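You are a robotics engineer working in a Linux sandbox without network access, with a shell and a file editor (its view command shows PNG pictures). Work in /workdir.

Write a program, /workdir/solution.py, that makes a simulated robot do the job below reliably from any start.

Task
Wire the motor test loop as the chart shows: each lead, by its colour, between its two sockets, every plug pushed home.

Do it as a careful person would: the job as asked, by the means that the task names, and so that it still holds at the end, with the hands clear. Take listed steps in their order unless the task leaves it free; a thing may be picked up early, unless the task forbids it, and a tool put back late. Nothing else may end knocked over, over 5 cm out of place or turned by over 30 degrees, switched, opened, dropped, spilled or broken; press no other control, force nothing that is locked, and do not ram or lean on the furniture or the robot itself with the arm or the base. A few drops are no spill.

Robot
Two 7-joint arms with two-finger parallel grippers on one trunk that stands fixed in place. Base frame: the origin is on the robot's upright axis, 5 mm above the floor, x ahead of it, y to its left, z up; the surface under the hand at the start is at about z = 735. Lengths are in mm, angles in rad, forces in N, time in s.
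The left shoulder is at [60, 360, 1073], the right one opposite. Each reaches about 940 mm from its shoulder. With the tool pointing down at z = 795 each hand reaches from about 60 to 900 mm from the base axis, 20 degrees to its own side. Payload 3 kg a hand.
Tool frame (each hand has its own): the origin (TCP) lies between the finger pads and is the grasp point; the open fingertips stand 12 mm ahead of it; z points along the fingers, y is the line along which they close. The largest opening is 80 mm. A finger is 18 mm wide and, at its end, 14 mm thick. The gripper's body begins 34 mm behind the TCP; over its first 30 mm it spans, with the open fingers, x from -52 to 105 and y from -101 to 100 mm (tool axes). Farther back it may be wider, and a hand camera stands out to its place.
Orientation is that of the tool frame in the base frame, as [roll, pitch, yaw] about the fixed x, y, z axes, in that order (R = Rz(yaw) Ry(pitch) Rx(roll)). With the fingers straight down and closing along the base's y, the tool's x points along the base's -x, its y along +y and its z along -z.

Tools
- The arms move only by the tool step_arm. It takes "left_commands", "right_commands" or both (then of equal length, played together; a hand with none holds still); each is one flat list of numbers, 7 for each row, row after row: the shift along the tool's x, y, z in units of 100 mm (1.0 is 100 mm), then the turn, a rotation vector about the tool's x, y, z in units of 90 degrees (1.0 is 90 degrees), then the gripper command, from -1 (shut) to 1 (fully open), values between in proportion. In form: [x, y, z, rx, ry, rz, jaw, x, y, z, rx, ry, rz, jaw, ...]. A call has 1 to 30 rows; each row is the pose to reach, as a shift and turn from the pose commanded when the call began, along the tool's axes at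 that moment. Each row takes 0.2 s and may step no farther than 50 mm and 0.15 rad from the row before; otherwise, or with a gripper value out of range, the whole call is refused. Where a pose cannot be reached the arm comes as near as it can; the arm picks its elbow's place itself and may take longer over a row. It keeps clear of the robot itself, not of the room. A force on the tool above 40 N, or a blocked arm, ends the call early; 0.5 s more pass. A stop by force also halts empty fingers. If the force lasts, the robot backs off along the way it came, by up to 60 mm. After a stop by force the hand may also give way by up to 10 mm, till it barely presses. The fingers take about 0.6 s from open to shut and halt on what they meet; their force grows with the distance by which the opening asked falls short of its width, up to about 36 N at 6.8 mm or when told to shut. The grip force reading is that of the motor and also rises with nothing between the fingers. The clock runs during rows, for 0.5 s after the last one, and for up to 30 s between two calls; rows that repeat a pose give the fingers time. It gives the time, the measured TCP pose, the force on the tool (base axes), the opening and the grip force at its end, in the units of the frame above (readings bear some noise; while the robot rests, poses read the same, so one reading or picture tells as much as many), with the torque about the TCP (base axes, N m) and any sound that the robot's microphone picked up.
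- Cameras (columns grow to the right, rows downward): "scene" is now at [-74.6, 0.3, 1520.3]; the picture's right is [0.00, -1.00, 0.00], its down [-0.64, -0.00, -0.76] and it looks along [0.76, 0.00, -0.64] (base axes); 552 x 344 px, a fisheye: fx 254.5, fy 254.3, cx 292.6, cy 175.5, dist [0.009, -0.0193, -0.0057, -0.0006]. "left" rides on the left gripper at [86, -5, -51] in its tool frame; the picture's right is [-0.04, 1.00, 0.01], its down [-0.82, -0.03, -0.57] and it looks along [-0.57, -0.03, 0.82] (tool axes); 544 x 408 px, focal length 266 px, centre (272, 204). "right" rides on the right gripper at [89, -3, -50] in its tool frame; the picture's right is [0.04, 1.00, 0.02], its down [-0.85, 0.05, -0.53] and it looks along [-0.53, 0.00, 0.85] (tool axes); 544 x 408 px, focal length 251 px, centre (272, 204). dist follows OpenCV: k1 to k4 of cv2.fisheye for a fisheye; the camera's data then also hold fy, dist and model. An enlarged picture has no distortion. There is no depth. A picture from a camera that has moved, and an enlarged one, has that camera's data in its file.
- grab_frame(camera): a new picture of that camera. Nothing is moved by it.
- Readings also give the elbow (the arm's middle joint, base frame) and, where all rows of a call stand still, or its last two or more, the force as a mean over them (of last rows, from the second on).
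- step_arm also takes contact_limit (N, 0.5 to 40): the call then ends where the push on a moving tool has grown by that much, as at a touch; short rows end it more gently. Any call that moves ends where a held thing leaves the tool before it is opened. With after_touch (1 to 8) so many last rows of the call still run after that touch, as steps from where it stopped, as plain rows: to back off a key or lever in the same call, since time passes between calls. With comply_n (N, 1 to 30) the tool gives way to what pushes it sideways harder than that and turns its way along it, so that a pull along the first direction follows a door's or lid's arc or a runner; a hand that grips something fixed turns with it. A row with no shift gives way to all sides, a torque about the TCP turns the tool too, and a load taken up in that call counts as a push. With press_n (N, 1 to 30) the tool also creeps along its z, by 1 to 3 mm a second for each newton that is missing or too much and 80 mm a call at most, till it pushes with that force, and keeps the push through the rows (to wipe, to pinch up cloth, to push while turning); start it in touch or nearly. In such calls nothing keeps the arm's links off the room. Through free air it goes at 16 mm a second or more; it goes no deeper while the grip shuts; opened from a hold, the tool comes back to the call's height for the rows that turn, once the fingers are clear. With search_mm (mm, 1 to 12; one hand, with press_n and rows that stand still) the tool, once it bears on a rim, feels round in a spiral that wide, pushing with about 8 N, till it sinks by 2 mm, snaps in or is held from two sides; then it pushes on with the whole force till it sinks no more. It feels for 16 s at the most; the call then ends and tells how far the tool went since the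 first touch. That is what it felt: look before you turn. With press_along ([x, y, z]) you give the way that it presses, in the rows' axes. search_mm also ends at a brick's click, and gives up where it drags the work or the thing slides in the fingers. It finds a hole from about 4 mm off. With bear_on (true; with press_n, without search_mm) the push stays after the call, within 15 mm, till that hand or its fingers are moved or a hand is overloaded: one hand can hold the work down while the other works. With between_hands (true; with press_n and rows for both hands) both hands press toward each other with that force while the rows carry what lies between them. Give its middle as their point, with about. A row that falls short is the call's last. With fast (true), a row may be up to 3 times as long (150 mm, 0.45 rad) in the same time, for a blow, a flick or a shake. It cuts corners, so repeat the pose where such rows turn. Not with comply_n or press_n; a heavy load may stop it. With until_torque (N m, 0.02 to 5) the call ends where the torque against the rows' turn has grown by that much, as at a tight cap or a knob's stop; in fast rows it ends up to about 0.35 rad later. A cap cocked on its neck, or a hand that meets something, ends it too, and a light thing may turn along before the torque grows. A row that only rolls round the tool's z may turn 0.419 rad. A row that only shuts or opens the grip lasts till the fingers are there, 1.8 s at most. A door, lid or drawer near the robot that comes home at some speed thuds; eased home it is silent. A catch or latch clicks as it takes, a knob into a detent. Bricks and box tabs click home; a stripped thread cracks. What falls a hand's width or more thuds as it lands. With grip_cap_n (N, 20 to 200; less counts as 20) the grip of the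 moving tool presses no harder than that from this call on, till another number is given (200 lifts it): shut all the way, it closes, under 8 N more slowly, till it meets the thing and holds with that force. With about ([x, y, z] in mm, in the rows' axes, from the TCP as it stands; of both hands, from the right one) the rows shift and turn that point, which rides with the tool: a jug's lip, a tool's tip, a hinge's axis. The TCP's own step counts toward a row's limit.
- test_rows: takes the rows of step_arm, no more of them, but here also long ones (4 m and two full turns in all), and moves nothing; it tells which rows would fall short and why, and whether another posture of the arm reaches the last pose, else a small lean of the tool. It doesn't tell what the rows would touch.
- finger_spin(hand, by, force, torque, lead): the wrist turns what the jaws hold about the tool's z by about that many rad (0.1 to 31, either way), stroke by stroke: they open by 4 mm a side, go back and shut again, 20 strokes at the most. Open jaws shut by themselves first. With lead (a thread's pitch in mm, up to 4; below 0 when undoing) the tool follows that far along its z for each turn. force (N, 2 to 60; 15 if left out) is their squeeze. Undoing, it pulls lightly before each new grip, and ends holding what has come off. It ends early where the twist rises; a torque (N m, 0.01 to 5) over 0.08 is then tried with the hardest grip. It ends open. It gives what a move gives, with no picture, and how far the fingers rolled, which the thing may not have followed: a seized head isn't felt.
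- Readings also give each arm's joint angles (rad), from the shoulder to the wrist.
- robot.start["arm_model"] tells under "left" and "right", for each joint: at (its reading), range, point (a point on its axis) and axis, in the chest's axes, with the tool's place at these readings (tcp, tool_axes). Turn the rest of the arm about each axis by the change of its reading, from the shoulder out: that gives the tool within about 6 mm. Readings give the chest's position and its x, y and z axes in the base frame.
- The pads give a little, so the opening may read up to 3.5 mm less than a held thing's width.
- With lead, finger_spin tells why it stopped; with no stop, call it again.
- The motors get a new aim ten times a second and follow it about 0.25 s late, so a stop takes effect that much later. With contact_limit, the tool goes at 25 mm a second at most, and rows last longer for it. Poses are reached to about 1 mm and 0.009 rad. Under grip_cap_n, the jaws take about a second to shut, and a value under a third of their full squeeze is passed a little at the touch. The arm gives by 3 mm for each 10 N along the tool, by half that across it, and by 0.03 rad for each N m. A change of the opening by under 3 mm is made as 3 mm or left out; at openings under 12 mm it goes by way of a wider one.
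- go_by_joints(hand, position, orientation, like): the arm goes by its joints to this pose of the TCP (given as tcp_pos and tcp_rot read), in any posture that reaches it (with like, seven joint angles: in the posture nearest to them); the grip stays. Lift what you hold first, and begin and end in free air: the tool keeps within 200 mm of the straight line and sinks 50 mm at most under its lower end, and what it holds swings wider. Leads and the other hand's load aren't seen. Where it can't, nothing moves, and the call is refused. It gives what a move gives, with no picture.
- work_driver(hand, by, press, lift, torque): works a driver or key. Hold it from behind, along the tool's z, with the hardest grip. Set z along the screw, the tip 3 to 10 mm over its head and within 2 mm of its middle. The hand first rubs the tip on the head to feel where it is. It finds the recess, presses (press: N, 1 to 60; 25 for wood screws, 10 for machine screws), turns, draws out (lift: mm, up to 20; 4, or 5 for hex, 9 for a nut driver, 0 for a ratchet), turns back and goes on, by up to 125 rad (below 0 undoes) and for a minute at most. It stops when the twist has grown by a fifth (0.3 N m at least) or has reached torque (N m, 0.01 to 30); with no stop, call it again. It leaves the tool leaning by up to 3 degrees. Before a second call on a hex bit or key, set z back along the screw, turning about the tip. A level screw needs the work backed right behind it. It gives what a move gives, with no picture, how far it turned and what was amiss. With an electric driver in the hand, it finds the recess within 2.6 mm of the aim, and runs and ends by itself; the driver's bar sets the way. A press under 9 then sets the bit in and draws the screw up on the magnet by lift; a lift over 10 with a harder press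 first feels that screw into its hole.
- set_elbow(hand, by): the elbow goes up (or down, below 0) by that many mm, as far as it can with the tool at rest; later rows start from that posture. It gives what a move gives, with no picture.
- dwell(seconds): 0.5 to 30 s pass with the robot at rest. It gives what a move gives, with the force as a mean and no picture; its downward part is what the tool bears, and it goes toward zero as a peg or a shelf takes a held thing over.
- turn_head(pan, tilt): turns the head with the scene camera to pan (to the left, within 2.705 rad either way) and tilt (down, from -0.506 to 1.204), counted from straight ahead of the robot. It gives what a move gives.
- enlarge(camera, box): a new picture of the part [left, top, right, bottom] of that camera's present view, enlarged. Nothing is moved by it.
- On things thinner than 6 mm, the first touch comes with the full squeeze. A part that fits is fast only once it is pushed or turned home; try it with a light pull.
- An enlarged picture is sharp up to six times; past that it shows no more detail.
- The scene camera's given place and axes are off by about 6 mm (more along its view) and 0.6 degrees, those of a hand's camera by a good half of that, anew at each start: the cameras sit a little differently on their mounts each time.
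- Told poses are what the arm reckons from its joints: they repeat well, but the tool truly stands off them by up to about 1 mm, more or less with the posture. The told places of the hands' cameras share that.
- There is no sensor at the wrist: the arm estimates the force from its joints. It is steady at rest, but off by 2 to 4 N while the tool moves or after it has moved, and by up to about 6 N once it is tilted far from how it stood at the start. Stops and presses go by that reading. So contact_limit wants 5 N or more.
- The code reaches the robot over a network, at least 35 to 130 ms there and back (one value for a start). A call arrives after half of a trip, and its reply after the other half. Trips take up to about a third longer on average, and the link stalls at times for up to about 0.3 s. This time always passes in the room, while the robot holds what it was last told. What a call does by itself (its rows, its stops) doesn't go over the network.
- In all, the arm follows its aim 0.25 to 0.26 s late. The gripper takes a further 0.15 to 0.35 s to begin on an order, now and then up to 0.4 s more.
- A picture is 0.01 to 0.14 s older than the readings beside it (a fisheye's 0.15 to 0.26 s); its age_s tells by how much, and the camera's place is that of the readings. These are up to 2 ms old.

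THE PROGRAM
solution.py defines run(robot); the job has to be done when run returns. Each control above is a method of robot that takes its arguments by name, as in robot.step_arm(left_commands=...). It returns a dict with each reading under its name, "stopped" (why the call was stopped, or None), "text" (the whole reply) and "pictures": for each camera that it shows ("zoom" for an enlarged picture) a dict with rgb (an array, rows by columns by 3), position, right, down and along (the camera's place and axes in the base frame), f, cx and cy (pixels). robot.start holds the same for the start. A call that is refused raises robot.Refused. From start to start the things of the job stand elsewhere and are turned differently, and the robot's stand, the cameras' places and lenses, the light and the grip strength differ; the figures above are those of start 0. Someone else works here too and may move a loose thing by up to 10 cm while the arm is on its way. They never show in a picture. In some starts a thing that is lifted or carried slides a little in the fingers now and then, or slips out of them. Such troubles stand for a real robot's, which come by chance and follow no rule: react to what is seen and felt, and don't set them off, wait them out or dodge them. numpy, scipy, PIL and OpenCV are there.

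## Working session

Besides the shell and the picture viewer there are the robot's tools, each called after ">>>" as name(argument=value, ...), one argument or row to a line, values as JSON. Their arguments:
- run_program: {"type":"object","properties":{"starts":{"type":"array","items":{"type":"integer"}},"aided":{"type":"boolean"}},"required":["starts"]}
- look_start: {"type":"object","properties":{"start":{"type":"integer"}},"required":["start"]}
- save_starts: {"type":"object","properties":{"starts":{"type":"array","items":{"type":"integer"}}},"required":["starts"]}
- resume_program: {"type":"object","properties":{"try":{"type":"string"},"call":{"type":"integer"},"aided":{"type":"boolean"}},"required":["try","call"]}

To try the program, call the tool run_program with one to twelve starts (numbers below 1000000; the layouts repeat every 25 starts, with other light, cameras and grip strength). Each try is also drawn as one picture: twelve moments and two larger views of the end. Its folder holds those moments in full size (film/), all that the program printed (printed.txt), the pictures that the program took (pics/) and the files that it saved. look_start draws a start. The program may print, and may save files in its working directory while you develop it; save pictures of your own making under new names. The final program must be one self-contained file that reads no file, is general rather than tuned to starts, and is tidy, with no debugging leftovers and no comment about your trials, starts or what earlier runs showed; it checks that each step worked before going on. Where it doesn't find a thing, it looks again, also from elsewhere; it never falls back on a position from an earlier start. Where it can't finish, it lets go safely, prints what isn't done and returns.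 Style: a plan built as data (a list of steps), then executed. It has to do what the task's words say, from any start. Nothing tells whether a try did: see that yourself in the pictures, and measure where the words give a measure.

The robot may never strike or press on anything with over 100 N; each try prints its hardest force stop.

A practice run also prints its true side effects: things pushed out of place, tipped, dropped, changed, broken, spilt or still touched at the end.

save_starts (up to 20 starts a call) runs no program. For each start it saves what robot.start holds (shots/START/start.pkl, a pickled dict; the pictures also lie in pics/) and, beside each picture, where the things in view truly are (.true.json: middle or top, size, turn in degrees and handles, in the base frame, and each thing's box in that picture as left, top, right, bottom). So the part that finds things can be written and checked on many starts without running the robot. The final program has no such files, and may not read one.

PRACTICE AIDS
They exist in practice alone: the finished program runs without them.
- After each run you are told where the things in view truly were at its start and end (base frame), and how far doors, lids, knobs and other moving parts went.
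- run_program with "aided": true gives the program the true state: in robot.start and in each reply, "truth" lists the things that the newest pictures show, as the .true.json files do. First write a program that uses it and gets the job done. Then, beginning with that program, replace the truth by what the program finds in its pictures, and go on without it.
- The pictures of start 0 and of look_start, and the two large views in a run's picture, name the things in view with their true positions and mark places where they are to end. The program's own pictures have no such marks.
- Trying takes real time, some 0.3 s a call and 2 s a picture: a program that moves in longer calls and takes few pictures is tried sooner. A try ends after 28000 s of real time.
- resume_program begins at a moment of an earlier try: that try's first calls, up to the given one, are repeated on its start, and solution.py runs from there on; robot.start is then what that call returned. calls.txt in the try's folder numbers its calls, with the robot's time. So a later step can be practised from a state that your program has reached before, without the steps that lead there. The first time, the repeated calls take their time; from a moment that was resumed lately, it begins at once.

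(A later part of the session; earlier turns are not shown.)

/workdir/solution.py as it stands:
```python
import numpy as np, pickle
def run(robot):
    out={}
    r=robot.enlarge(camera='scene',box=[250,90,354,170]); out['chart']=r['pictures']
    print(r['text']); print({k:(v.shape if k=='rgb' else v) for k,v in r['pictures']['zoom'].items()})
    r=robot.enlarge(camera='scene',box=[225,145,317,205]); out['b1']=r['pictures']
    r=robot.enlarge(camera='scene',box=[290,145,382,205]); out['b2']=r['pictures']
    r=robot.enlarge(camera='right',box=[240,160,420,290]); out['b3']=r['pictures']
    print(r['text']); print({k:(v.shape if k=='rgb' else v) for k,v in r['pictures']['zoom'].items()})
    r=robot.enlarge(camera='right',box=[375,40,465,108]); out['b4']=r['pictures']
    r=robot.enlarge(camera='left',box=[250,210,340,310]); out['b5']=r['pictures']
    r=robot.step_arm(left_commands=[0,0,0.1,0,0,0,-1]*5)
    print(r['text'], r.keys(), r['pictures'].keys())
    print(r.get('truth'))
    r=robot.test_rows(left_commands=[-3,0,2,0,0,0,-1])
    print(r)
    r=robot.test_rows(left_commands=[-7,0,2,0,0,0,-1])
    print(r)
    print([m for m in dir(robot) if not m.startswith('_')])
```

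>>> run_program(
  starts=[0],
  aided=true,
)

```text
start 0: the program ran to its end; ended at 2 s after 9 calls; force stops 0; side effects: none; picture: runs/004_start0/film.png
truly, at the start (base frame, mm): red test lead middle [628.0, -26.0, 738.0]; red plug middle [672.0, 196.0, 741.0], turned -31.0 degrees; red plug middle [633.0, -252.0, 741.0], turned 165.0 degrees; yellow test lead middle [595.0, 81.0, 739.0]; yellow plug middle [668.0, 297.0, 741.0], turned -3.0 degrees; yellow plug middle [531.0, -109.0, 741.0], turned 136.0 degrees; green test lead middle [740.0, 32.0, 739.0]; green plug middle [799.0, 247.0, 741.0], turned 150.0 degrees; green plug middle [739.0, -190.0, 741.0], turned 137.0 degrees; blue test lead middle [584.0, 27.0, 738.0]; blue plug middle [560.0, 270.0, 741.0], turned 7.0 degrees; blue plug middle [608.0, -215.0, 741.0], turned 13.0 degrees; black test lead middle [706.0, 5.0, 738.0]; black plug middle [766.0, 237.0, 741.0], turned -15.0 degrees; black plug middle [727.0, -225.0, 741.0], turned -140.0 degrees; orange fuse link middle [705.0, 452.0, 749.0], turned -154.0 degrees
truly, at the end (base frame, mm): red test lead middle [628.0, -26.0, 738.0]; red plug middle [672.0, 196.0, 741.0], turned -31.0 degrees; red plug middle [633.0, -252.0, 741.0], turned 165.0 degrees; yellow test lead middle [595.0, 81.0, 739.0]; yellow plug middle [668.0, 297.0, 741.0], turned -3.0 degrees; yellow plug middle [531.0, -109.0, 741.0], turned 136.0 degrees; green test lead middle [740.0, 32.0, 739.0]; green plug middle [799.0, 247.0, 741.0], turned 150.0 degrees; green plug middle [739.0, -190.0, 741.0], turned 137.0 degrees; blue test lead middle [584.0, 27.0, 738.0]; blue plug middle [560.0, 270.0, 741.0], turned 7.0 degrees;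 blue plug middle [608.0, -215.0, 741.0], turned 13.0 degrees; black test lead middle [706.0, 5.0, 738.0]; black plug middle [766.0, 237.0, 741.0], turned -15.0 degrees; black plug middle [727.0, -225.0, 741.0], turned -140.0 degrees; orange fuse link middle [705.0, 452.0, 749.0], turned -154.0 degrees
'red test lead', 'centre': [628.0, -26.0, 738.0], 'corners': [[660.0, 177.0, 741.0], [639.0, -230.0, 741.0], [639.0, -230.0, 741.0], [660.0, 177.0, 741.0]], 'top_z': 741.0}, {'name': 'red plug', 'centre': [672.0, 196.0, 741.0], 'size': [11.0, 11.0, 50.0], 'yaw': -31.0, 'tilt': 90, 'foot_top_z': [735.0, 747.0]}, {'name': 'red plug', 'centre': [633.0, -252.0, 741.0], 'size': [11.0, 11.0, 50.0], 'yaw': 165.0, 'tilt': 90, 'foot_top_z': [735.0, 747.0]}, {'name': 'yellow test lead', 'centre': [595.0, 81.0, 739.0], 'corners': [[547.0, -93.0, 741.0], [594.0, -71.0, 741.0], [666.0, 274.0, 741.0], [666.0, 274.0, 741.0]], 'top_z': 741.0}, {'name': 'yellow plug', 'centre': [668.0, 297.0, 741.0], 'size': [11.0, 11.0, 50.0], 'yaw': -3.0, 'tilt': 90, 'foot_top_z': [735.0, 746.0]}, {'name': 'yellow plug', 'centre': [531.0, -109.0, 741.0], 'size': [11.0, 11.0, 50.0], 'yaw': 136.0, 'tilt': 90, 'foot_top_z': [735.0, 747.0]}, {'name': 'green test lead', 'centre': [740.0, 32.0, 739.0], 'corners': [[788.0, 227.0, 741.0], [754.0, -173.0, 741.0], [754.0, -173.0, 741.0], [788.0, 227.0, 741.0]], 'top_z': 741.0}, {'name': 'green plug', 'centre': [799.0, 247.0, 741.0], 'size': [11.0, 11.0, 50.0], 'yaw': 150.0, 'tilt': 90, 'foot_top_z': [735.0, 747.0]}, {'name': 'green plug', 'centre': [739.0, -190.0, 741.0], 'size': [11.0, 11.0, 50.0], 'yaw': 137.0, 'tilt': 90, 'foot_top_z': [735.0, 746.0]}, {'name': 'blue test lead', 'centre': [584.0, 27.0, 738.0], 'corners': [[562.0, 247.0, 741.0], [606.0, -193.0,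 741.0], [606.0, -193.0, 741.0], [562.0, 247.0, 741.0]], 'top_z': 741.0}, {'name': 'blue plug', 'centre': [560.0, 270.0, 741.0], 'size': [11.0, 11.0, 50.0], 'yaw': 7.0, 'tilt': 90, 'foot_top_z': [735.0, 746.0]}, {'name': 'blue plug', 'centre': [608.0, -215.0, 741.0], 'size': [11.0, 11.0, 50.0], 'yaw': 13.0, 'tilt': 90, 'foot_top_z': [735.0, 746.0]}, {'name': 'black test lead', 'centre': [706.0, 5.0, 738.0], 'corners': [[756.0, 216.0, 741.0], [712.0, -208.0, 741.0], [712.0, -208.0, 741.0], [756.0, 216.0, 741.0]], 'top_z': 741.0}, {'name': 'black plug', 'centre': [766.0, 237.0, 741.0], 'size': [11.0, 11.0, 50.0], 'yaw': -15.0, 'tilt': 90, 'foot_top_z': [735.0, 746.0]}, {'name': 'black plug', 'centre': [727.0, -225.0, 741.0], 'size': [11.0, 11.0, 50.0], 'yaw': -140.0, 'tilt': 90, 'foot_top_z': [735.0, 747.0]}, {'name': 'orange fuse link', 'centre': [705.0, 452.0, 749.0], 'size': [17.0, 32.0, 27.0], 'yaw': -154.0, 'tilt': 0, 'foot_top_z': [735.0, 762.0]}], 'pictures': {}}
['Refused', 'start']
```

```bash
cd /workdir/runs/004_start0 && ls -R . | head -60; cat calls.txt; cut -c1-900 printed.txt
```

```text
.:
calls.txt
film
film.png
pics
printed.txt
solution.py

./film:
00_0s.png
01_0s.png
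02_0s.png
03_0s.png
04_0s.png
05_0s.png
06_2s.png
07_2s.png
08_2s.png
09_2s.png
10_2s.png
11_2s.png

./pics:
000_left.json
000_left.png
000_right.json
000_right.png
000_scene.json
000_scene.png
001_zoom.json
001_zoom.png
002_zoom.json
002_zoom.png
003_zoom.json
003_zoom.png
004_zoom.json
004_zoom.png
005_zoom.json
005_zoom.png
006_zoom.json
006_zoom.png
1 0.1 s enlarge
2 0.1 s enlarge
3 0.2 s enlarge
4 0.2 s enlarge
5 0.3 s enlarge
6 0.3 s enlarge
7 1.9 s step_arm
8 1.9 s test_rows
9 2.0 s test_rows
5.03 times; it has an f, cx and cy of its own
{'position': array([-7.4600e+01,  3.0000e-01,  1.5203e+03]), 'right': array([ 0.0033, -1.    ,  0.    ]), 'down': array([-0.6446, -0.0021, -0.7645]), 'along': array([ 0.7645,  0.0025, -0.6446]), 'f': 1280.8, 'cx': 224.5, 'cy': 518.1, 'age_s': 0.183, 'rgb': (552, 552, 3)}
3.02 times; it has an f, cx and cy of its own
{'position': array([ 509.3, -313.2, 1151.2]), 'right': array([-0.0407,  0.999 , -0.0203]), 'down': array([0.8489, 0.0453, 0.5266]), 'along': array([ 0.5269,  0.0042, -0.8498]), 'f': 757.8, 'cx': 96.7, 'cy': 140.5, 'age_s': 0.053, 'rgb': (408, 544, 3)}
clock: 1.9
left_tcp_pos: [509.0, 205.9, 1056.3]
left_tcp_rot: [-3.141, -0.002, 3.14]
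left_wrist_force: [0.5, 0.0, 0.3]
left_mean force: [0.52, -0.17, 0.6]
left_wrist_torque: [-0.12, 0.09, 0.12]
left_opening: 0.0
left_grip_force: 28.3
left_joint angles: [0.232, -0.199, 0.096, 2.334, 0.023, 1.007, 0.311]
left_elbow: [76.0, 348.0, 1398.9]
right_tcp_pos: [599.5, -310.8, 1100.6]
right_tcp_rot: [3.14, 0.0, 3.138]
right_wrist_force: [-0.1, 0.2, 0.0]
right_mean force: [0.05, 0.11, -0.02]
right_wrist_torque: [-0.01, -0.02, -0.01]
right_opening: 79.9
right_grip_force: 0.0
right_joint angles: [0.073, -0.04, 0.017, 2.039, 0.002, 1.141, 0.093]
right_elbow: [130.0, -353.1, 1392.1]
left joints allow a turn about the tool's z of: [4.014, -1.745]
chest position: [0.1, 0.0, 1073.1]
chest axes: [[1.0, 0.0, 0.0], [0.0, 1.0, 0.0], [0.0, 0.0, 1.0]]
head pan, tilt: [0.003, 0.7] dict_keys(['stopped', 'text', 'clock', 'left_tcp_pos', 'left_tcp_rot', 'left_wrist_force', 'left_mean force', 'left_wrist_torque', 'left_opening', 'left_grip_force', 'left_joint angles', 'left_elbow', 'right_tcp_pos', 'right_tcp_rot', 'right_wrist_force', 'right_mean force', 'right_wrist_torque', 'right_opening', 'right_grip_force', 'right_joint angles', 'right_elbow', "left joints allow a turn about the tool's z of", 'chest position', 'chest axes', 'head pan, tilt', 'truth', 'pictures']) dict_keys([])
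[{'name': 'red test lead', 'centre': [628.0, -26.0, 738.0], 'corners': [[660.0, 177.0, 741.0], [639.0, -230.0, 741.0], [639.0, -230.0, 741.0], [660.0, 177.0, 741.0]], 'top_z': 741.0}, {'name': 'red plug', 'centre': [672.0, 196.0, 741.0], 'size': [11.0, 11.0, 50.0], 'yaw': -31.0, 'tilt': 90, 'foot_top_z': [735.0, 747.0]}, {'name': 'red plug', 'centre': [633.0, -252.0, 741.0], 'size': [11.0, 11.0, 50.0], 'yaw': 165.0, 'tilt': 90, 'foot_top_z': [735.0, 747.0]}, {'name': 'yellow test lead', 'centre': [595.0, 81.0, 739.0], 'corners': [[547.0, -93.0, 741.0], [594.0, -71.0, 741.0], [666.0, 274.0, 741.0], [666.0, 274.0, 741.0]], 'top_z': 741.0}, {'name': 'yellow plug', 'centre': [668.0, 297.0, 741.0], 'size': [11.0, 11.0, 50.0], 'yaw': -3.0, 'tilt': 90, 'foot_top_z': [735.0, 746.0]}, {'name': 'yellow plug', 'centre': [531.0, -109.0, 741.0], 'size': [11.0, 11.0, 50.0], 'yaw': 136.0, 'tilt': 90, '
{'stopped': None, 'text': 'every row is in reach', 'every row is in reach': '', 'truth': [{'name': 'red test lead', 'centre': [628.0, -26.0, 738.0], 'corners': [[660.0, 177.0, 741.0], [639.0, -230.0, 741.0], [639.0, -230.0, 741.0], [660.0, 177.0, 741.0]], 'top_z': 741.0}, {'name': 'red plug', 'centre': [672.0, 196.0, 741.0], 'size': [11.0, 11.0, 50.0], 'yaw': -31.0, 'tilt': 90, 'foot_top_z': [735.0, 747.0]}, {'name': 'red plug', 'centre': [633.0, -252.0, 741.0], 'size': [11.0, 11.0, 50.0], 'yaw': 165.0, 'tilt': 90, 'foot_top_z': [735.0, 747.0]}, {'name': 'yellow test lead', 'centre': [595.0, 81.0, 739.0], 'corners': [[547.0, -93.0, 741.0], [594.0, -71.0, 741.0], [666.0, 274.0, 741.0], [666.0, 274.0, 741.0]], 'top_z': 741.0}, {'name': 'yellow plug', 'centre': [668.0, 297.0, 741.0], 'size': [11.0, 11.0, 50.0], 'yaw': -3.0, 'tilt': 90, 'foot_top_z': [735.0, 746.0]}, {'name': 'yellow plug',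 
{'stopped': None, 'text': 'left hand would fall short: row 1 (row 1: the arm is stretched; short by 377.0 mm and 0.0 rad; no clear posture reaches the last pose from here)', 'left hand would fall short': 'row 1 (row 1: the arm is stretched; short by 377.0 mm and 0.0 rad; no clear posture reaches the last pose from here)', 'truth': [{'name': 'red test lead', 'centre': [628.0, -26.0, 738.0], 'corners': [[660.0, 177.0, 741.0], [639.0, -230.0, 741.0], [639.0, -230.0, 741.0], [660.0, 177.0, 741.0]], 'top_z': 741.0}, {'name': 'red plug', 'centre': [672.0, 196.0, 741.0], 'size': [11.0, 11.0, 50.0], 'yaw': -31.0, 'tilt': 90, 'foot_top_z': [735.0, 747.0]}, {'name': 'red plug', 'centre': [633.0, -252.0, 741.0], 'size': [11.0, 11.0, 50.0], 'yaw': 165.0, 'tilt': 90, 'foot_top_z': [735.0, 747.0]}, {'name': 'yellow test lead', 'centre': [595.0, 81.0, 739.0], 'corners': [[547.0, -93.0, 741.0], [594.0, 
['Refused', 'start']
```

```bash
cd /workdir && cat > dev/m.py <<'E'
import sys,cv2,numpy as np,os
def montage(ims,out,cols=3,names=None,w=None):
    if w: ims=[cv2.resize(i,(w,int(i.shape[0]*w/i.shape[1])),interpolation=cv2.INTER_AREA) for i in ims]
    H=max(i.shape[0] for i in ims);W=max(i.shape[1] for i in ims)
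    rows=(len(ims)+cols-1)//cols
    m=np.zeros((rows*H,min(cols,len(ims))*W,3),np.uint8)
    for k,i in enumerate(ims):
        if i.ndim==2: i=np.dstack([i]*3)
        i=np.ascontiguousarray(i)
        if names: cv2.putText(i,str(names[k]),(4,14),0,.45,(255,0,255),1)
        m[k//cols*H:k//cols*H+i.shape[0],k%cols*W:k%cols*W+i.shape[1]]=i
    cv2.imwrite(out,m)
if __name__=='__main__':
    a=sys.argv[1:];cols=3;w=None
    if a[0].isdigit(): cols=int(a.pop(0))
    if a[0].isdigit(): w=int(a.pop(0))
    montage([cv2.imread(f) for f in a],'/workdir/dev/v.png',cols,[os.path.basename(f) for f in a],w)
E
python3 dev/m.py runs/004_start0/pics/00?_zoom.png
```

```text
(no output)
```

View /workdir/dev/v.png

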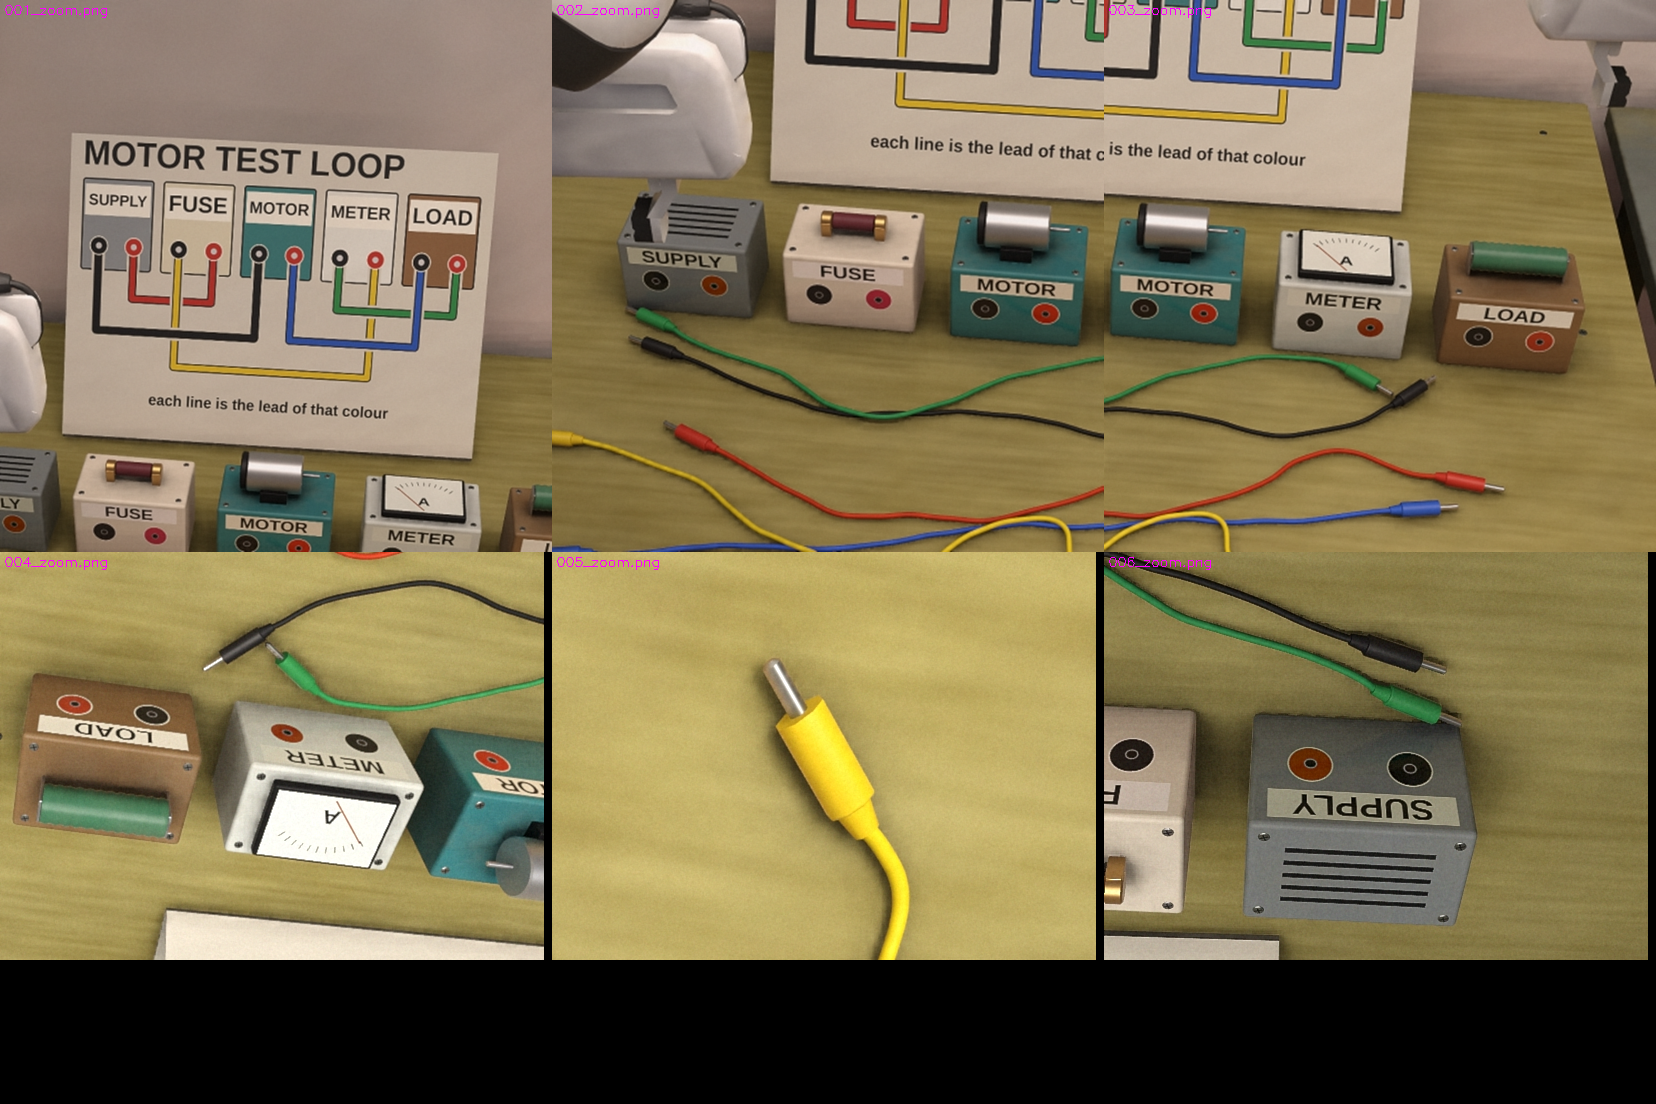

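View /workdir/runs/004_start0/film.png

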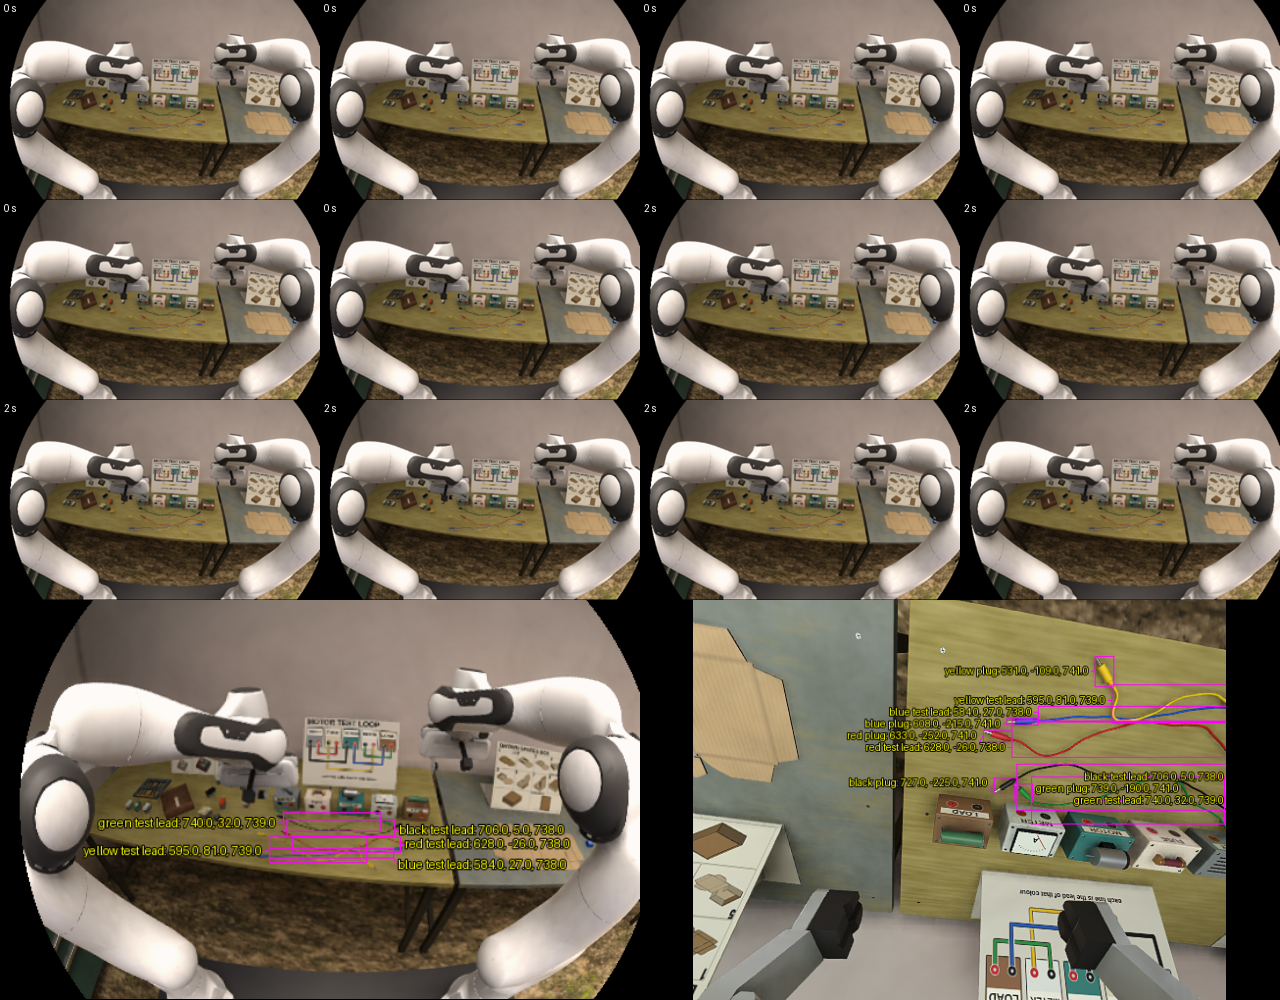

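```bash
cd /workdir && cat > dev/xlib.py <<'E'
import numpy as np, pickle, time, cv2
from scipy.spatial.transform import Rotation as Rot
UP=np.array([0,0,1.])
def frame(psi,t,roll=0.):
    d=np.array([np.cos(psi),np.sin(psi),0.])
    z=np.sin(t)*d-np.cos(t)*UP; x=np.cos(t)*d+np.sin(t)*UP
    return Rot.from_rotvec(roll*d).as_matrix()@np.column_stack([x,np.cross(z,x),z])
def proj(p,X):
    v=np.asarray(X,float)-p['position']; a,b,c=v@p['right'],v@p['down'],v@p['along']
    if p.get('model')=='fisheye':
        r=np.hypot(a,b); th=np.arctan2(r,c); k=p['dist']; td=th*(1+k[0]*th**2+k[1]*th**4+k[2]*th**6+k[3]*th**8)
        return np.stack([p['cx']+p['f']*td*a/r,p['cy']+p['fy']*td*b/r],-1)
    return np.stack([p['cx']+p['f']*a/c,p['cy']+p['f']*b/c],-1)
class X:
    def __init__(s,robot):
        s.r=robot; s.last=robot.start; s.psi={'left':np.pi,'right':-np.pi}; s.t={'left':0.,'right':0.}
        s.jaw={'left':80.,'right':80.}; s.log={}; s.mount={}; s.cam={}
        for h in('left','right'):
            if h in robot.start['pictures']:
                p=robot.start['pictures'][h]
            else: p=robot.grab_frame(camera=h)['pictures'][h]
            P,R=s.pose(h)
            s.mount[h]=(R.T@(p['position']-P),R.T@np.column_stack([p['right'],p['down'],p['along']])); s.cam[h]=p
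    def pose(s,h): return np.array(s.last[h+'_tcp_pos']),Rot.from_euler('xyz',s.last[h+'_tcp_rot']).as_matrix()
    def rows(s,h,poses,jaw=None,**kw):
        if jaw is not None: s.jaw[h]=jaw
        P,R=s.pose(h); c=[]
        for p,r in poses: c+=list(R.T@(p-P)/100)+list(Rot.from_matrix(R.T@r).as_rotvec()/(np.pi/2))+[s.jaw[h]/40-1]
        s.last=s.r.step_arm(**{h+'_commands':[float(v) for v in c]},**kw)
        if s.last['stopped']: print('STOP',s.last['stopped'])
        return s.last
    def go(s,h,p,psi=None,t=None,jaw=None,step=40,**kw):
        psi=s.psi[h] if psi is None else psi; t=s.t[h] if t is None else t
        P,R=s.pose(h); p=np.array(p,float)
        n=int(max(np.linalg.norm(p-P)/step,np.hypot(psi-s.psi[h],t-s.t[h])/0.12))+1
        poses=[(P+(p-P)*a,frame(s.psi[h]+(psi-s.psi[h])*a,s.t[h]+(t-s.t[h])*a)) for a in np.arange(1,n+1)/n]
        s.psi[h]=psi; s.t[h]=t
        for i in range(0,n,24):
            r=s.rows(h,poses[i:i+24],jaw,**kw)
            if r['stopped']: break
        P,R=s.pose(h)
        e=np.linalg.norm(P-p);a=Rot.from_matrix(R.T@frame(psi,t)).magnitude()
        if e>1.5 or a>0.015: print('short',h,p,P,round(a,3))
        return r
    def grip(s,h,jaw,n=1,**kw): return s.rows(h,[s.pose(h)]*n,jaw,**kw)
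    def say(s,h,tag=''):
        l=s.last
        ex={k:v for k,v in l.items() if not k.startswith(('left_','right_','chest','head','truth','pictures','text','clock','stopped','left joints','right joints'))}
        print(tag,l['clock'],l[h+'_tcp_pos'],l[h+'_tcp_rot'],'F',l[h+'_wrist_force'],'T',l[h+'_wrist_torque'],'op',l[h+'_opening'],l[h+'_grip_force'],'q',l[h+'_joint angles'],ex)
    def snap(s,c,tag):
        p=s.r.grab_frame(camera=c); s.truth=p.get('truth'); p=p['pictures'][c]; s.keep(p,tag); s.cam[c]=p; return p
    def keep(s,p,tag):
        s.log[tag]=dict(p,poses={h:s.pose(h) for h in('left','right')},truth=s.truth)
    def camnow(s,c):
        if c=='scene': return s.cam.get('scene') or s.r.start['pictures']['scene']
        P,R=s.pose(c); a,b=s.mount[c]; M=R@b
        return dict(s.cam[c],position=P+R@a,right=M[:,0],down=M[:,1],along=M[:,2])
    def zoom(s,c,Xw,k,tag):
        p=s.camnow(c); u,v=proj(p,Xw); H,W=p['rgb'].shape[:2]
        w,hh=W/k/2,(W if c=='scene' else H)/k/2
        u=np.clip(u,w,W-w); v=np.clip(v,hh,H-hh)
        p=s.r.enlarge(camera=c,box=[float(u-w),float(v-hh),float(u+w),float(v+hh)]); s.truth=p.get('truth'); p=p['pictures']['zoom']; s.keep(p,tag); return p
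    def save(s): pickle.dump(s.log,open('log.pkl','wb'))
def run(robot):
    x=X(robot)
    try: exp(x,robot)
    finally: x.save()
E
cat > dev/e1.py <<'E'
def exp(x,robot):
    D=np.radians
    t0=time.time()
    # right camera looks at the left gripper from the side
    x.go('left',[600,150,950],0,0,jaw=20); x.say('left')
    x.go('right',[600,-150,960],-1.5*np.pi,D(-50)); x.say('right')
    x.snap('right','side'); x.zoom('right',[620,150,1000],2,'side2'); x.zoom('right',[600,150,960],6,'side6')
    x.snap('left','own20')
    x.go('left',[600,150,950],np.pi/2,0,jaw=20); x.say('left')
    x.zoom('right',[600,150,1000],2,'back2'); x.zoom('right',[600,150,960],6,'back6')
    print(time.time()-t0)
    x.go('right',[500,-400,1000],-np.pi,0); x.say('right')
    x.go('left',[700,100,850],0,D(45),jaw=80); x.say('left')
    x.snap('left','a')
    x.go('left',[700,100,790],0,D(45)); x.say('left')
    x.snap('left','b'); x.zoom('left',[810,85,770],3,'b3')
    x.go('left',[740,60,790],0,D(45)); x.say('left')
    x.snap('left','c'); x.zoom('left',[810,85,770],2.5,'c3')
    x.zoom('scene',[760,60,790],3,'sc')
    print(time.time()-t0)
E
cat dev/xlib.py dev/e1.py > solution.py
cat > dev/lv.py <<'E'
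import sys,pickle,glob,cv2
sys.path.insert(0,'/workdir/dev')
from m import montage
a=sys.argv[1:]
d=sorted(glob.glob('/workdir/runs/*'))[-1] if a[0]=='l' else glob.glob(f'/workdir/runs/{a[0]}*')[0]
L=pickle.load(open(d+'/log.pkl','rb'))
keys=a[3:] or list(L)
montage([L[k]['rgb'][...,::-1] for k in keys],'/workdir/dev/v.png',int(a[1]),keys,int(a[2]) or None)
E
```

```text
(no output)
```

>>> run_program(
  starts=[0],
)

```text
start 0: the program crashed; ended at 15 s after 12 calls; force stops 0; side effects: none; picture: runs/005_start0/film.png
truly, at the start (base frame, mm): red test lead middle [628.0, -26.0, 738.0]; red plug middle [672.0, 196.0, 741.0], turned -31.0 degrees; red plug middle [633.0, -252.0, 741.0], turned 165.0 degrees; yellow test lead middle [595.0, 81.0, 739.0]; yellow plug middle [668.0, 297.0, 741.0], turned -3.0 degrees; yellow plug middle [531.0, -109.0, 741.0], turned 136.0 degrees; green test lead middle [740.0, 32.0, 739.0]; green plug middle [799.0, 247.0, 741.0], turned 150.0 degrees; green plug middle [739.0, -190.0, 741.0], turned 137.0 degrees; blue test lead middle [584.0, 27.0, 738.0]; blue plug middle [560.0, 270.0, 741.0], turned 7.0 degrees; blue plug middle [608.0, -215.0, 741.0], turned 13.0 degrees; black test lead middle [706.0, 5.0, 738.0]; black plug middle [766.0, 237.0, 741.0], turned -15.0 degrees; black plug middle [727.0, -225.0, 741.0], turned -140.0 degrees; orange fuse link middle [705.0, 452.0, 749.0], turned -154.0 degrees
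truly, at the end (base frame, mm): red test lead middle [628.0, -26.0, 738.0]; red plug middle [672.0, 196.0, 741.0], turned -31.0 degrees; red plug middle [633.0, -252.0, 741.0], turned 165.0 degrees; yellow test lead middle [595.0, 81.0, 739.0]; yellow plug middle [668.0, 297.0, 741.0], turned -3.0 degrees; yellow plug middle [531.0, -109.0, 741.0], turned 136.0 degrees; green test lead middle [740.0, 32.0, 739.0]; green plug middle [739.0, -190.0, 741.0], turned 137.0 degrees; blue test lead middle [584.0, 27.0, 738.0]; blue plug middle [560.0, 270.0, 741.0], turned 7.0 degrees; blue plug middle [608.0, -215.0, 741.0], turned 13.0 degrees; black test lead middle [706.0, 5.0, 738.0]; black plug middle [727.0, -225.0, 741.0], turned -140.0 degrees; brown spares box lid flap middle [629.0, -617.0, 737.0], turned to 0.0 degrees (shut 90.0, open 0.0); white switch module middle [836.0, 392.0, 753.0], turned -88.0 degrees; brown spares box left lid wing middle [520.0, -695.0, 737.0], turned to 0.0 degrees (shut 90.0, open 0.0)
truly, parts that move: brown spares box lid flap turns from 90 (shut) to 0 (open) degrees: 0 at the start, 0 to 0 on the way, 0 at the end; brown spares box left lid wing turns from 90 (shut) to 0 (open) degrees: 0 at the start, 0 to 0 on the way, 0 at the end; brown spares box lid turns from 90 (shut) to 0 (open) degrees: 0 at the start, 0 to 0 on the way, 0 at the end
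 6.5 [600.3, 149.4, 949.8] [3.138, -0.003, -0.005] F [0.6, -0.1, 0.3] T [0.17, -0.09, 0.13] op 20.0 0.1 q [0.22, 0.243, 0.155, 2.087, -0.049, 0.81, -2.742] {}
 10.5 [599.8, -149.7, 959.9] [3.138, 0.871, 1.567] F [-0.9, 0.6, 0.7] T [-0.03, -0.13, -0.05] op 79.9 0.0 q [1.395, 0.768, -0.983, 1.752, -0.157, 1.332, 2.073] {}
short left [600. 150. 950.] [600.4 150.1 950.1] 1.412
 11.7 [600.4, 150.1, 950.1] [3.138, 0.002, 0.159] F [-0.1, -0.5, -0.1] T [-0.13, -0.1, -0.01] op 20.0 0.1 q [0.234, 0.244, 0.14, 2.084, -0.04, 0.817, -2.587] {'left hand out of reach, approached as far as the arm can': 'row 2 (row 2: the arm would meet the other arm; short by 0.0 mm and 0.07 rad)'}
8.23250675201416
 15.4 [499.4, -399.0, 1000.3] [3.14, 0.0, -3.138] F [0.5, 0.3, 0.3] T [0.01, 0.1, -0.06] op 79.9 0.0 q [1.309, -0.908, -1.285, 2.44, -0.925, 1.236, 0.592] {}
Traceback (most recent call last):
  File "solution.py", line 66, in run
    try: exp(x,robot)
         ~~~^^^^^^^^^
  File "solution.py", line 80, in exp
    x.go('left',[700,100,850],0,D(45),jaw=80); x.say('left')
    ~~~~^^^^^^^^^^^^^^^^^^^^^^^^^^^^^^^^^^^^^
  File "solution.py", line 39, in go
    r=s.rows(h,poses[i:i+24],jaw,**kw)
  File "solution.py", line 29, in rows
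    s.last=s.r.step_arm(**{h+'_commands':[float(v) for v in c]},**kw)
           ~~~~~~~~~~~~^^^^^^^^^^^^^^^^^^^^^^^^^^^^^^^^^^^^^^^^^^^^^^
Refused: row 1 steps farther than a row can; nothing moved
```

```bash
cd /workdir; d=$(ls -d runs/* | tail -1); ls $d; cat $d/printed.txt; python3 dev/lv.py l 4 480
```

```text
calls.txt
film
film.png
log.pkl
pics
printed.txt
solution.py
 6.5 [600.3, 149.4, 949.8] [3.138, -0.003, -0.005] F [0.6, -0.1, 0.3] T [0.17, -0.09, 0.13] op 20.0 0.1 q [0.22, 0.243, 0.155, 2.087, -0.049, 0.81, -2.742] {}
 10.5 [599.8, -149.7, 959.9] [3.138, 0.871, 1.567] F [-0.9, 0.6, 0.7] T [-0.03, -0.13, -0.05] op 79.9 0.0 q [1.395, 0.768, -0.983, 1.752, -0.157, 1.332, 2.073] {}
short left [600. 150. 950.] [600.4 150.1 950.1] 1.412
 11.7 [600.4, 150.1, 950.1] [3.138, 0.002, 0.159] F [-0.1, -0.5, -0.1] T [-0.13, -0.1, -0.01] op 20.0 0.1 q [0.234, 0.244, 0.14, 2.084, -0.04, 0.817, -2.587] {'left hand out of reach, approached as far as the arm can': 'row 2 (row 2: the arm would meet the other arm; short by 0.0 mm and 0.07 rad)'}
8.23250675201416
 15.4 [499.4, -399.0, 1000.3] [3.14, 0.0, -3.138] F [0.5, 0.3, 0.3] T [0.01, 0.1, -0.06] op 79.9 0.0 q [1.309, -0.908, -1.285, 2.44, -0.925, 1.236, 0.592] {}
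Traceback (most recent call last):
  File "solution.py", line 66, in run
    try: exp(x,robot)
         ~~~^^^^^^^^^
  File "solution.py", line 80, in exp
    x.go('left',[700,100,850],0,D(45),jaw=80); x.say('left')
    ~~~~^^^^^^^^^^^^^^^^^^^^^^^^^^^^^^^^^^^^^
  File "solution.py", line 39, in go
    r=s.rows(h,poses[i:i+24],jaw,**kw)
  File "solution.py", line 29, in rows
    s.last=s.r.step_arm(**{h+'_commands':[float(v) for v in c]},**kw)
           ~~~~~~~~~~~~^^^^^^^^^^^^^^^^^^^^^^^^^^^^^^^^^^^^^^^^^^^^^^
Refused: row 1 steps farther than a row can; nothing moved
```

View /workdir/dev/v.png

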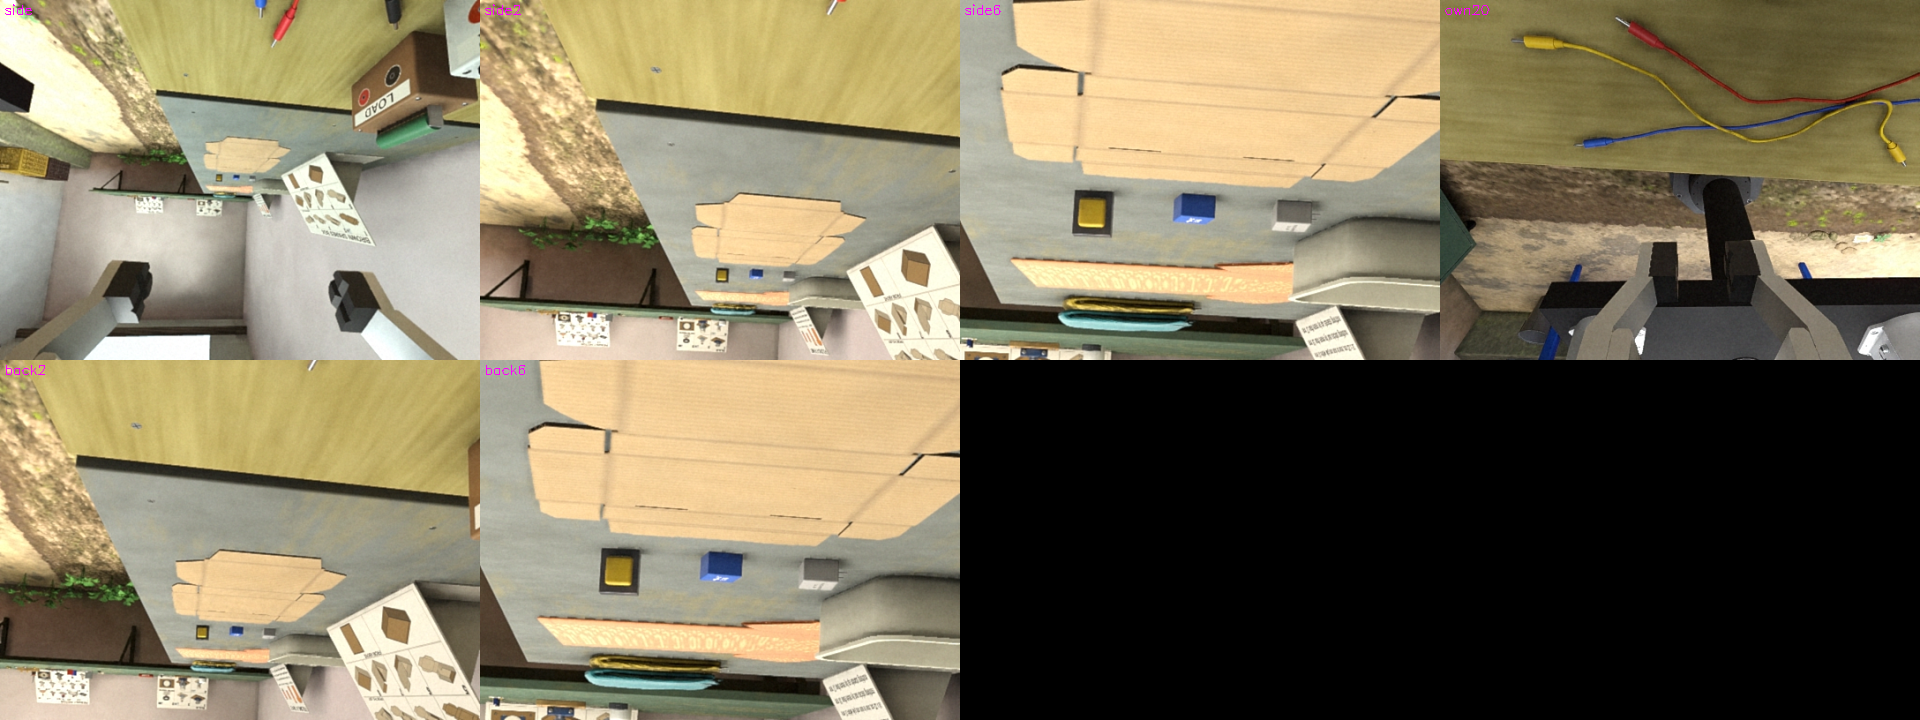

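```bash
cd /workdir && cat > dev/e1.py <<'E'
def exp(x,robot):
    D=np.radians
    t0=time.time()
    x.go('left',[600,200,950],0,0,jaw=20); x.say('left')
    x.go('right',[600,-150,1020],-0.5*np.pi,D(-50)); x.say('right')
    x.zoom('right',[620,200,1000],2.5,'side2'); x.zoom('right',[600,200,960],6,'side6')
    x.go('left',[600,200,950],np.pi/2,0,jaw=20); x.say('left')
    x.zoom('right',[600,200,1000],2.5,'back2'); x.zoom('right',[600,200,960],6,'back6')
    print(time.time()-t0)
    x.go('right',[500,-400,1000],-np.pi,0); x.say('right')
    for t in (0,15,30,40,50):
        x.go('left',[610,430,775],np.pi/2,D(t),jaw=24)
        x.go('left',[610,430,735],step=2,contact_limit=5); x.say('left','touch %d'%t)
        x.go('left',[610,430,780])
    x.go('left',[610,430,880])
    x.go('left',[700,100,880],0,D(45),jaw=80); x.say('left')
    x.snap('left','a')
    x.go('left',[700,100,790],0,D(45)); x.say('left')
    x.snap('left','b'); x.zoom('left',[810,85,770],3,'b3')
    x.go('left',[740,60,790],0,D(45)); x.say('left')
    x.snap('left','c'); x.zoom('left',[810,85,770],2.5,'c3')
    x.zoom('scene',[760,60,790],3,'sc')
    x.go('left',[700,140,790],0,D(45)); x.say('left')
    x.zoom('left',[810,85,770],3,'d3')
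    print(time.time()-t0)
E
cat dev/xlib.py dev/e1.py > solution.py
```

```text
(no output)
```

>>> run_program(
  starts=[0],
  aided=true,
)

```text
start 0: the program ran to its end; ended at 56 s after 36 calls; force stops 0; side effects: none; picture: runs/006_start0/film.png
truly, at the start (base frame, mm): red test lead middle [628.0, -26.0, 738.0]; red plug middle [672.0, 196.0, 741.0], turned -31.0 degrees; red plug middle [633.0, -252.0, 741.0], turned 165.0 degrees; yellow test lead middle [595.0, 81.0, 739.0]; yellow plug middle [668.0, 297.0, 741.0], turned -3.0 degrees; yellow plug middle [531.0, -109.0, 741.0], turned 136.0 degrees; green test lead middle [740.0, 32.0, 739.0]; green plug middle [799.0, 247.0, 741.0], turned 150.0 degrees; green plug middle [739.0, -190.0, 741.0], turned 137.0 degrees; blue test lead middle [584.0, 27.0, 738.0]; blue plug middle [560.0, 270.0, 741.0], turned 7.0 degrees; blue plug middle [608.0, -215.0, 741.0], turned 13.0 degrees; black test lead middle [706.0, 5.0, 738.0]; black plug middle [766.0, 237.0, 741.0], turned -15.0 degrees; black plug middle [727.0, -225.0, 741.0], turned -140.0 degrees; orange fuse link middle [705.0, 452.0, 749.0], turned -154.0 degrees
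truly, at the end (base frame, mm): red test lead middle [628.0, -26.0, 738.0]; red plug middle [633.0, -252.0, 741.0], turned 165.0 degrees; yellow test lead middle [595.0, 81.0, 739.0]; yellow plug middle [531.0, -109.0, 741.0], turned 136.0 degrees; green test lead middle [740.0, 32.0, 739.0]; green plug middle [799.0, 247.0, 741.0], turned 150.0 degrees; green plug middle [739.0, -190.0, 741.0], turned 137.0 degrees; blue test lead middle [584.0, 27.0, 738.0]; blue plug middle [608.0, -215.0, 741.0], turned 13.0 degrees; black test lead middle [706.0, 5.0, 738.0]; black plug middle [766.0, 237.0, 741.0], turned -15.0 degrees; black plug middle [727.0, -225.0, 741.0], turned -140.0 degrees; brown spares box lid flap middle [629.0, -617.0, 737.0], turned to 0.0 degrees (shut 90.0, open 0.0); red indicator module middle [825.0, 499.0, 753.0], turned -81.0 degrees; blue usb module middle [955.0, 433.0, 751.0], turned -138.0 degrees; brown spares box left lid wing middle [520.0, -695.0, 737.0], turned to 0.0 degrees (shut 90.0, open 0.0)
truly, parts that move: brown spares box lid flap turns from 90 (shut) to 0 (open) degrees: 0 at the start, 0 to 0 on the way, 0 at the end; brown spares box left lid wing turns from 90 (shut) to 0 (open) degrees: 0 at the start, 0 to 0 on the way, 0 at the end
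ool got
short left [610. 430. 735.] [609.9 430.  747.6] 0.006
touch 0 23.2 [609.9, 430.0, 747.6] [3.138, -0.003, 1.567] F [0.9, -0.4, 0.3] T [-0.03, 0.1, 0.14] op 24.0 0.1 q [-0.017, 0.621, -0.093, 2.154, 0.143, 0.368, -1.801] {}
STOP stopped in row 16 (left hand): the force on the tool changed by as much as was asked; the commanded pose now lies on the row's line, as far along as the tool got
short left [610. 430. 735.] [610.  430.3 749.4] 0.008
touch 15 28.9 [610.0, 430.3, 749.4] [-3.14, -0.267, 1.576] F [0.7, 0.0, 0.6] T [-0.01, 0.11, 0.22] op 24.0 0.2 q [0.297, 0.66, -0.367, 2.159, -0.129, 0.361, -1.442] {}
short left [610. 430. 775.] [610.7 431.1 776.1] 0.005
STOP stopped in row 16 (left hand): the force on the tool changed by as much as was asked; the commanded pose now lies on the row's line, as far along as the tool got
short left [610. 430. 735.] [610.  429.5 750.6] 0.004
touch 30 34.5 [610.0, 429.5, 750.6] [-3.14, -0.52, 1.57] F [2.8, -0.1, -1.1] T [-0.07, 0.32, 0.22] op 24.0 0.1 q [0.56, 0.75, -0.579, 2.135, -0.332, 0.424, -1.161] {}
STOP stopped in row 15 (left hand): the force on the tool changed by as much as was asked; the commanded pose now lies on the row's line, as far along as the tool got
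short left [610. 430. 735.] [610.4 429.8 750.5] 0.002
touch 40 40.0 [610.4, 429.8, 750.5] [3.14, -0.696, 1.572] F [1.2, 1.0, -0.1] T [-0.17, 0.38, 0.1] op 24.0 0.1 q [0.698, 0.834, -0.677, 2.1, -0.431, 0.501, -1.004] {}
STOP stopped in row 15 (left hand): the force on the tool changed by as much as was asked; the commanded pose now lies on the row's line, as far along as the tool got
short left [610. 430. 735.] [610.2 429.8 750.1] 0.003
touch 50 45.9 [610.2, 429.8, 750.1] [3.141, -0.876, 1.571] F [2.7, 0.3, 0.3] T [-0.06, 0.32, 0.22] op 24.0 0.0 q [0.801, 0.929, -0.735, 2.053, -0.499, 0.609, -0.883] {}
 52.0 [700.1, 98.9, 880.1] [3.138, -0.786, 0.002] F [0.9, -0.7, -0.3] T [-0.09, 0.27, 0.05] op 79.9 0.0 q [1.098, 0.834, -0.932, 1.871, -1.316, -0.23, -1.14] {}
 53.3 [700.6, 100.6, 790.0] [3.137, -0.786, 0.003] F [0.9, -0.3, -0.3] T [-0.1, 0.27, 0.22] op 79.9 0.0 q [1.201, 1.237, -1.087, 1.827, -0.967, -0.45, -1.14] {}
 54.5 [739.9, 59.8, 790.2] [-3.133, -0.787, -0.005] F [-0.2, 0.7, -0.6] T [-0.18, 0.17, -0.3] op 79.9 0.1 q [0.92, 1.051, -0.719, 1.6, -1.183, -0.126, -1.203] {}
 55.9 [699.9, 139.9, 790.1] [3.14, -0.782, 0.002] F [0.4, 0.7, 0.0] T [-0.19, 0.14, 0.09] op 79.9 0.0 q [1.183, 1.258, -1.11, 1.904, -0.857, -0.538, -1.267] {}
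33.96556544303894
```

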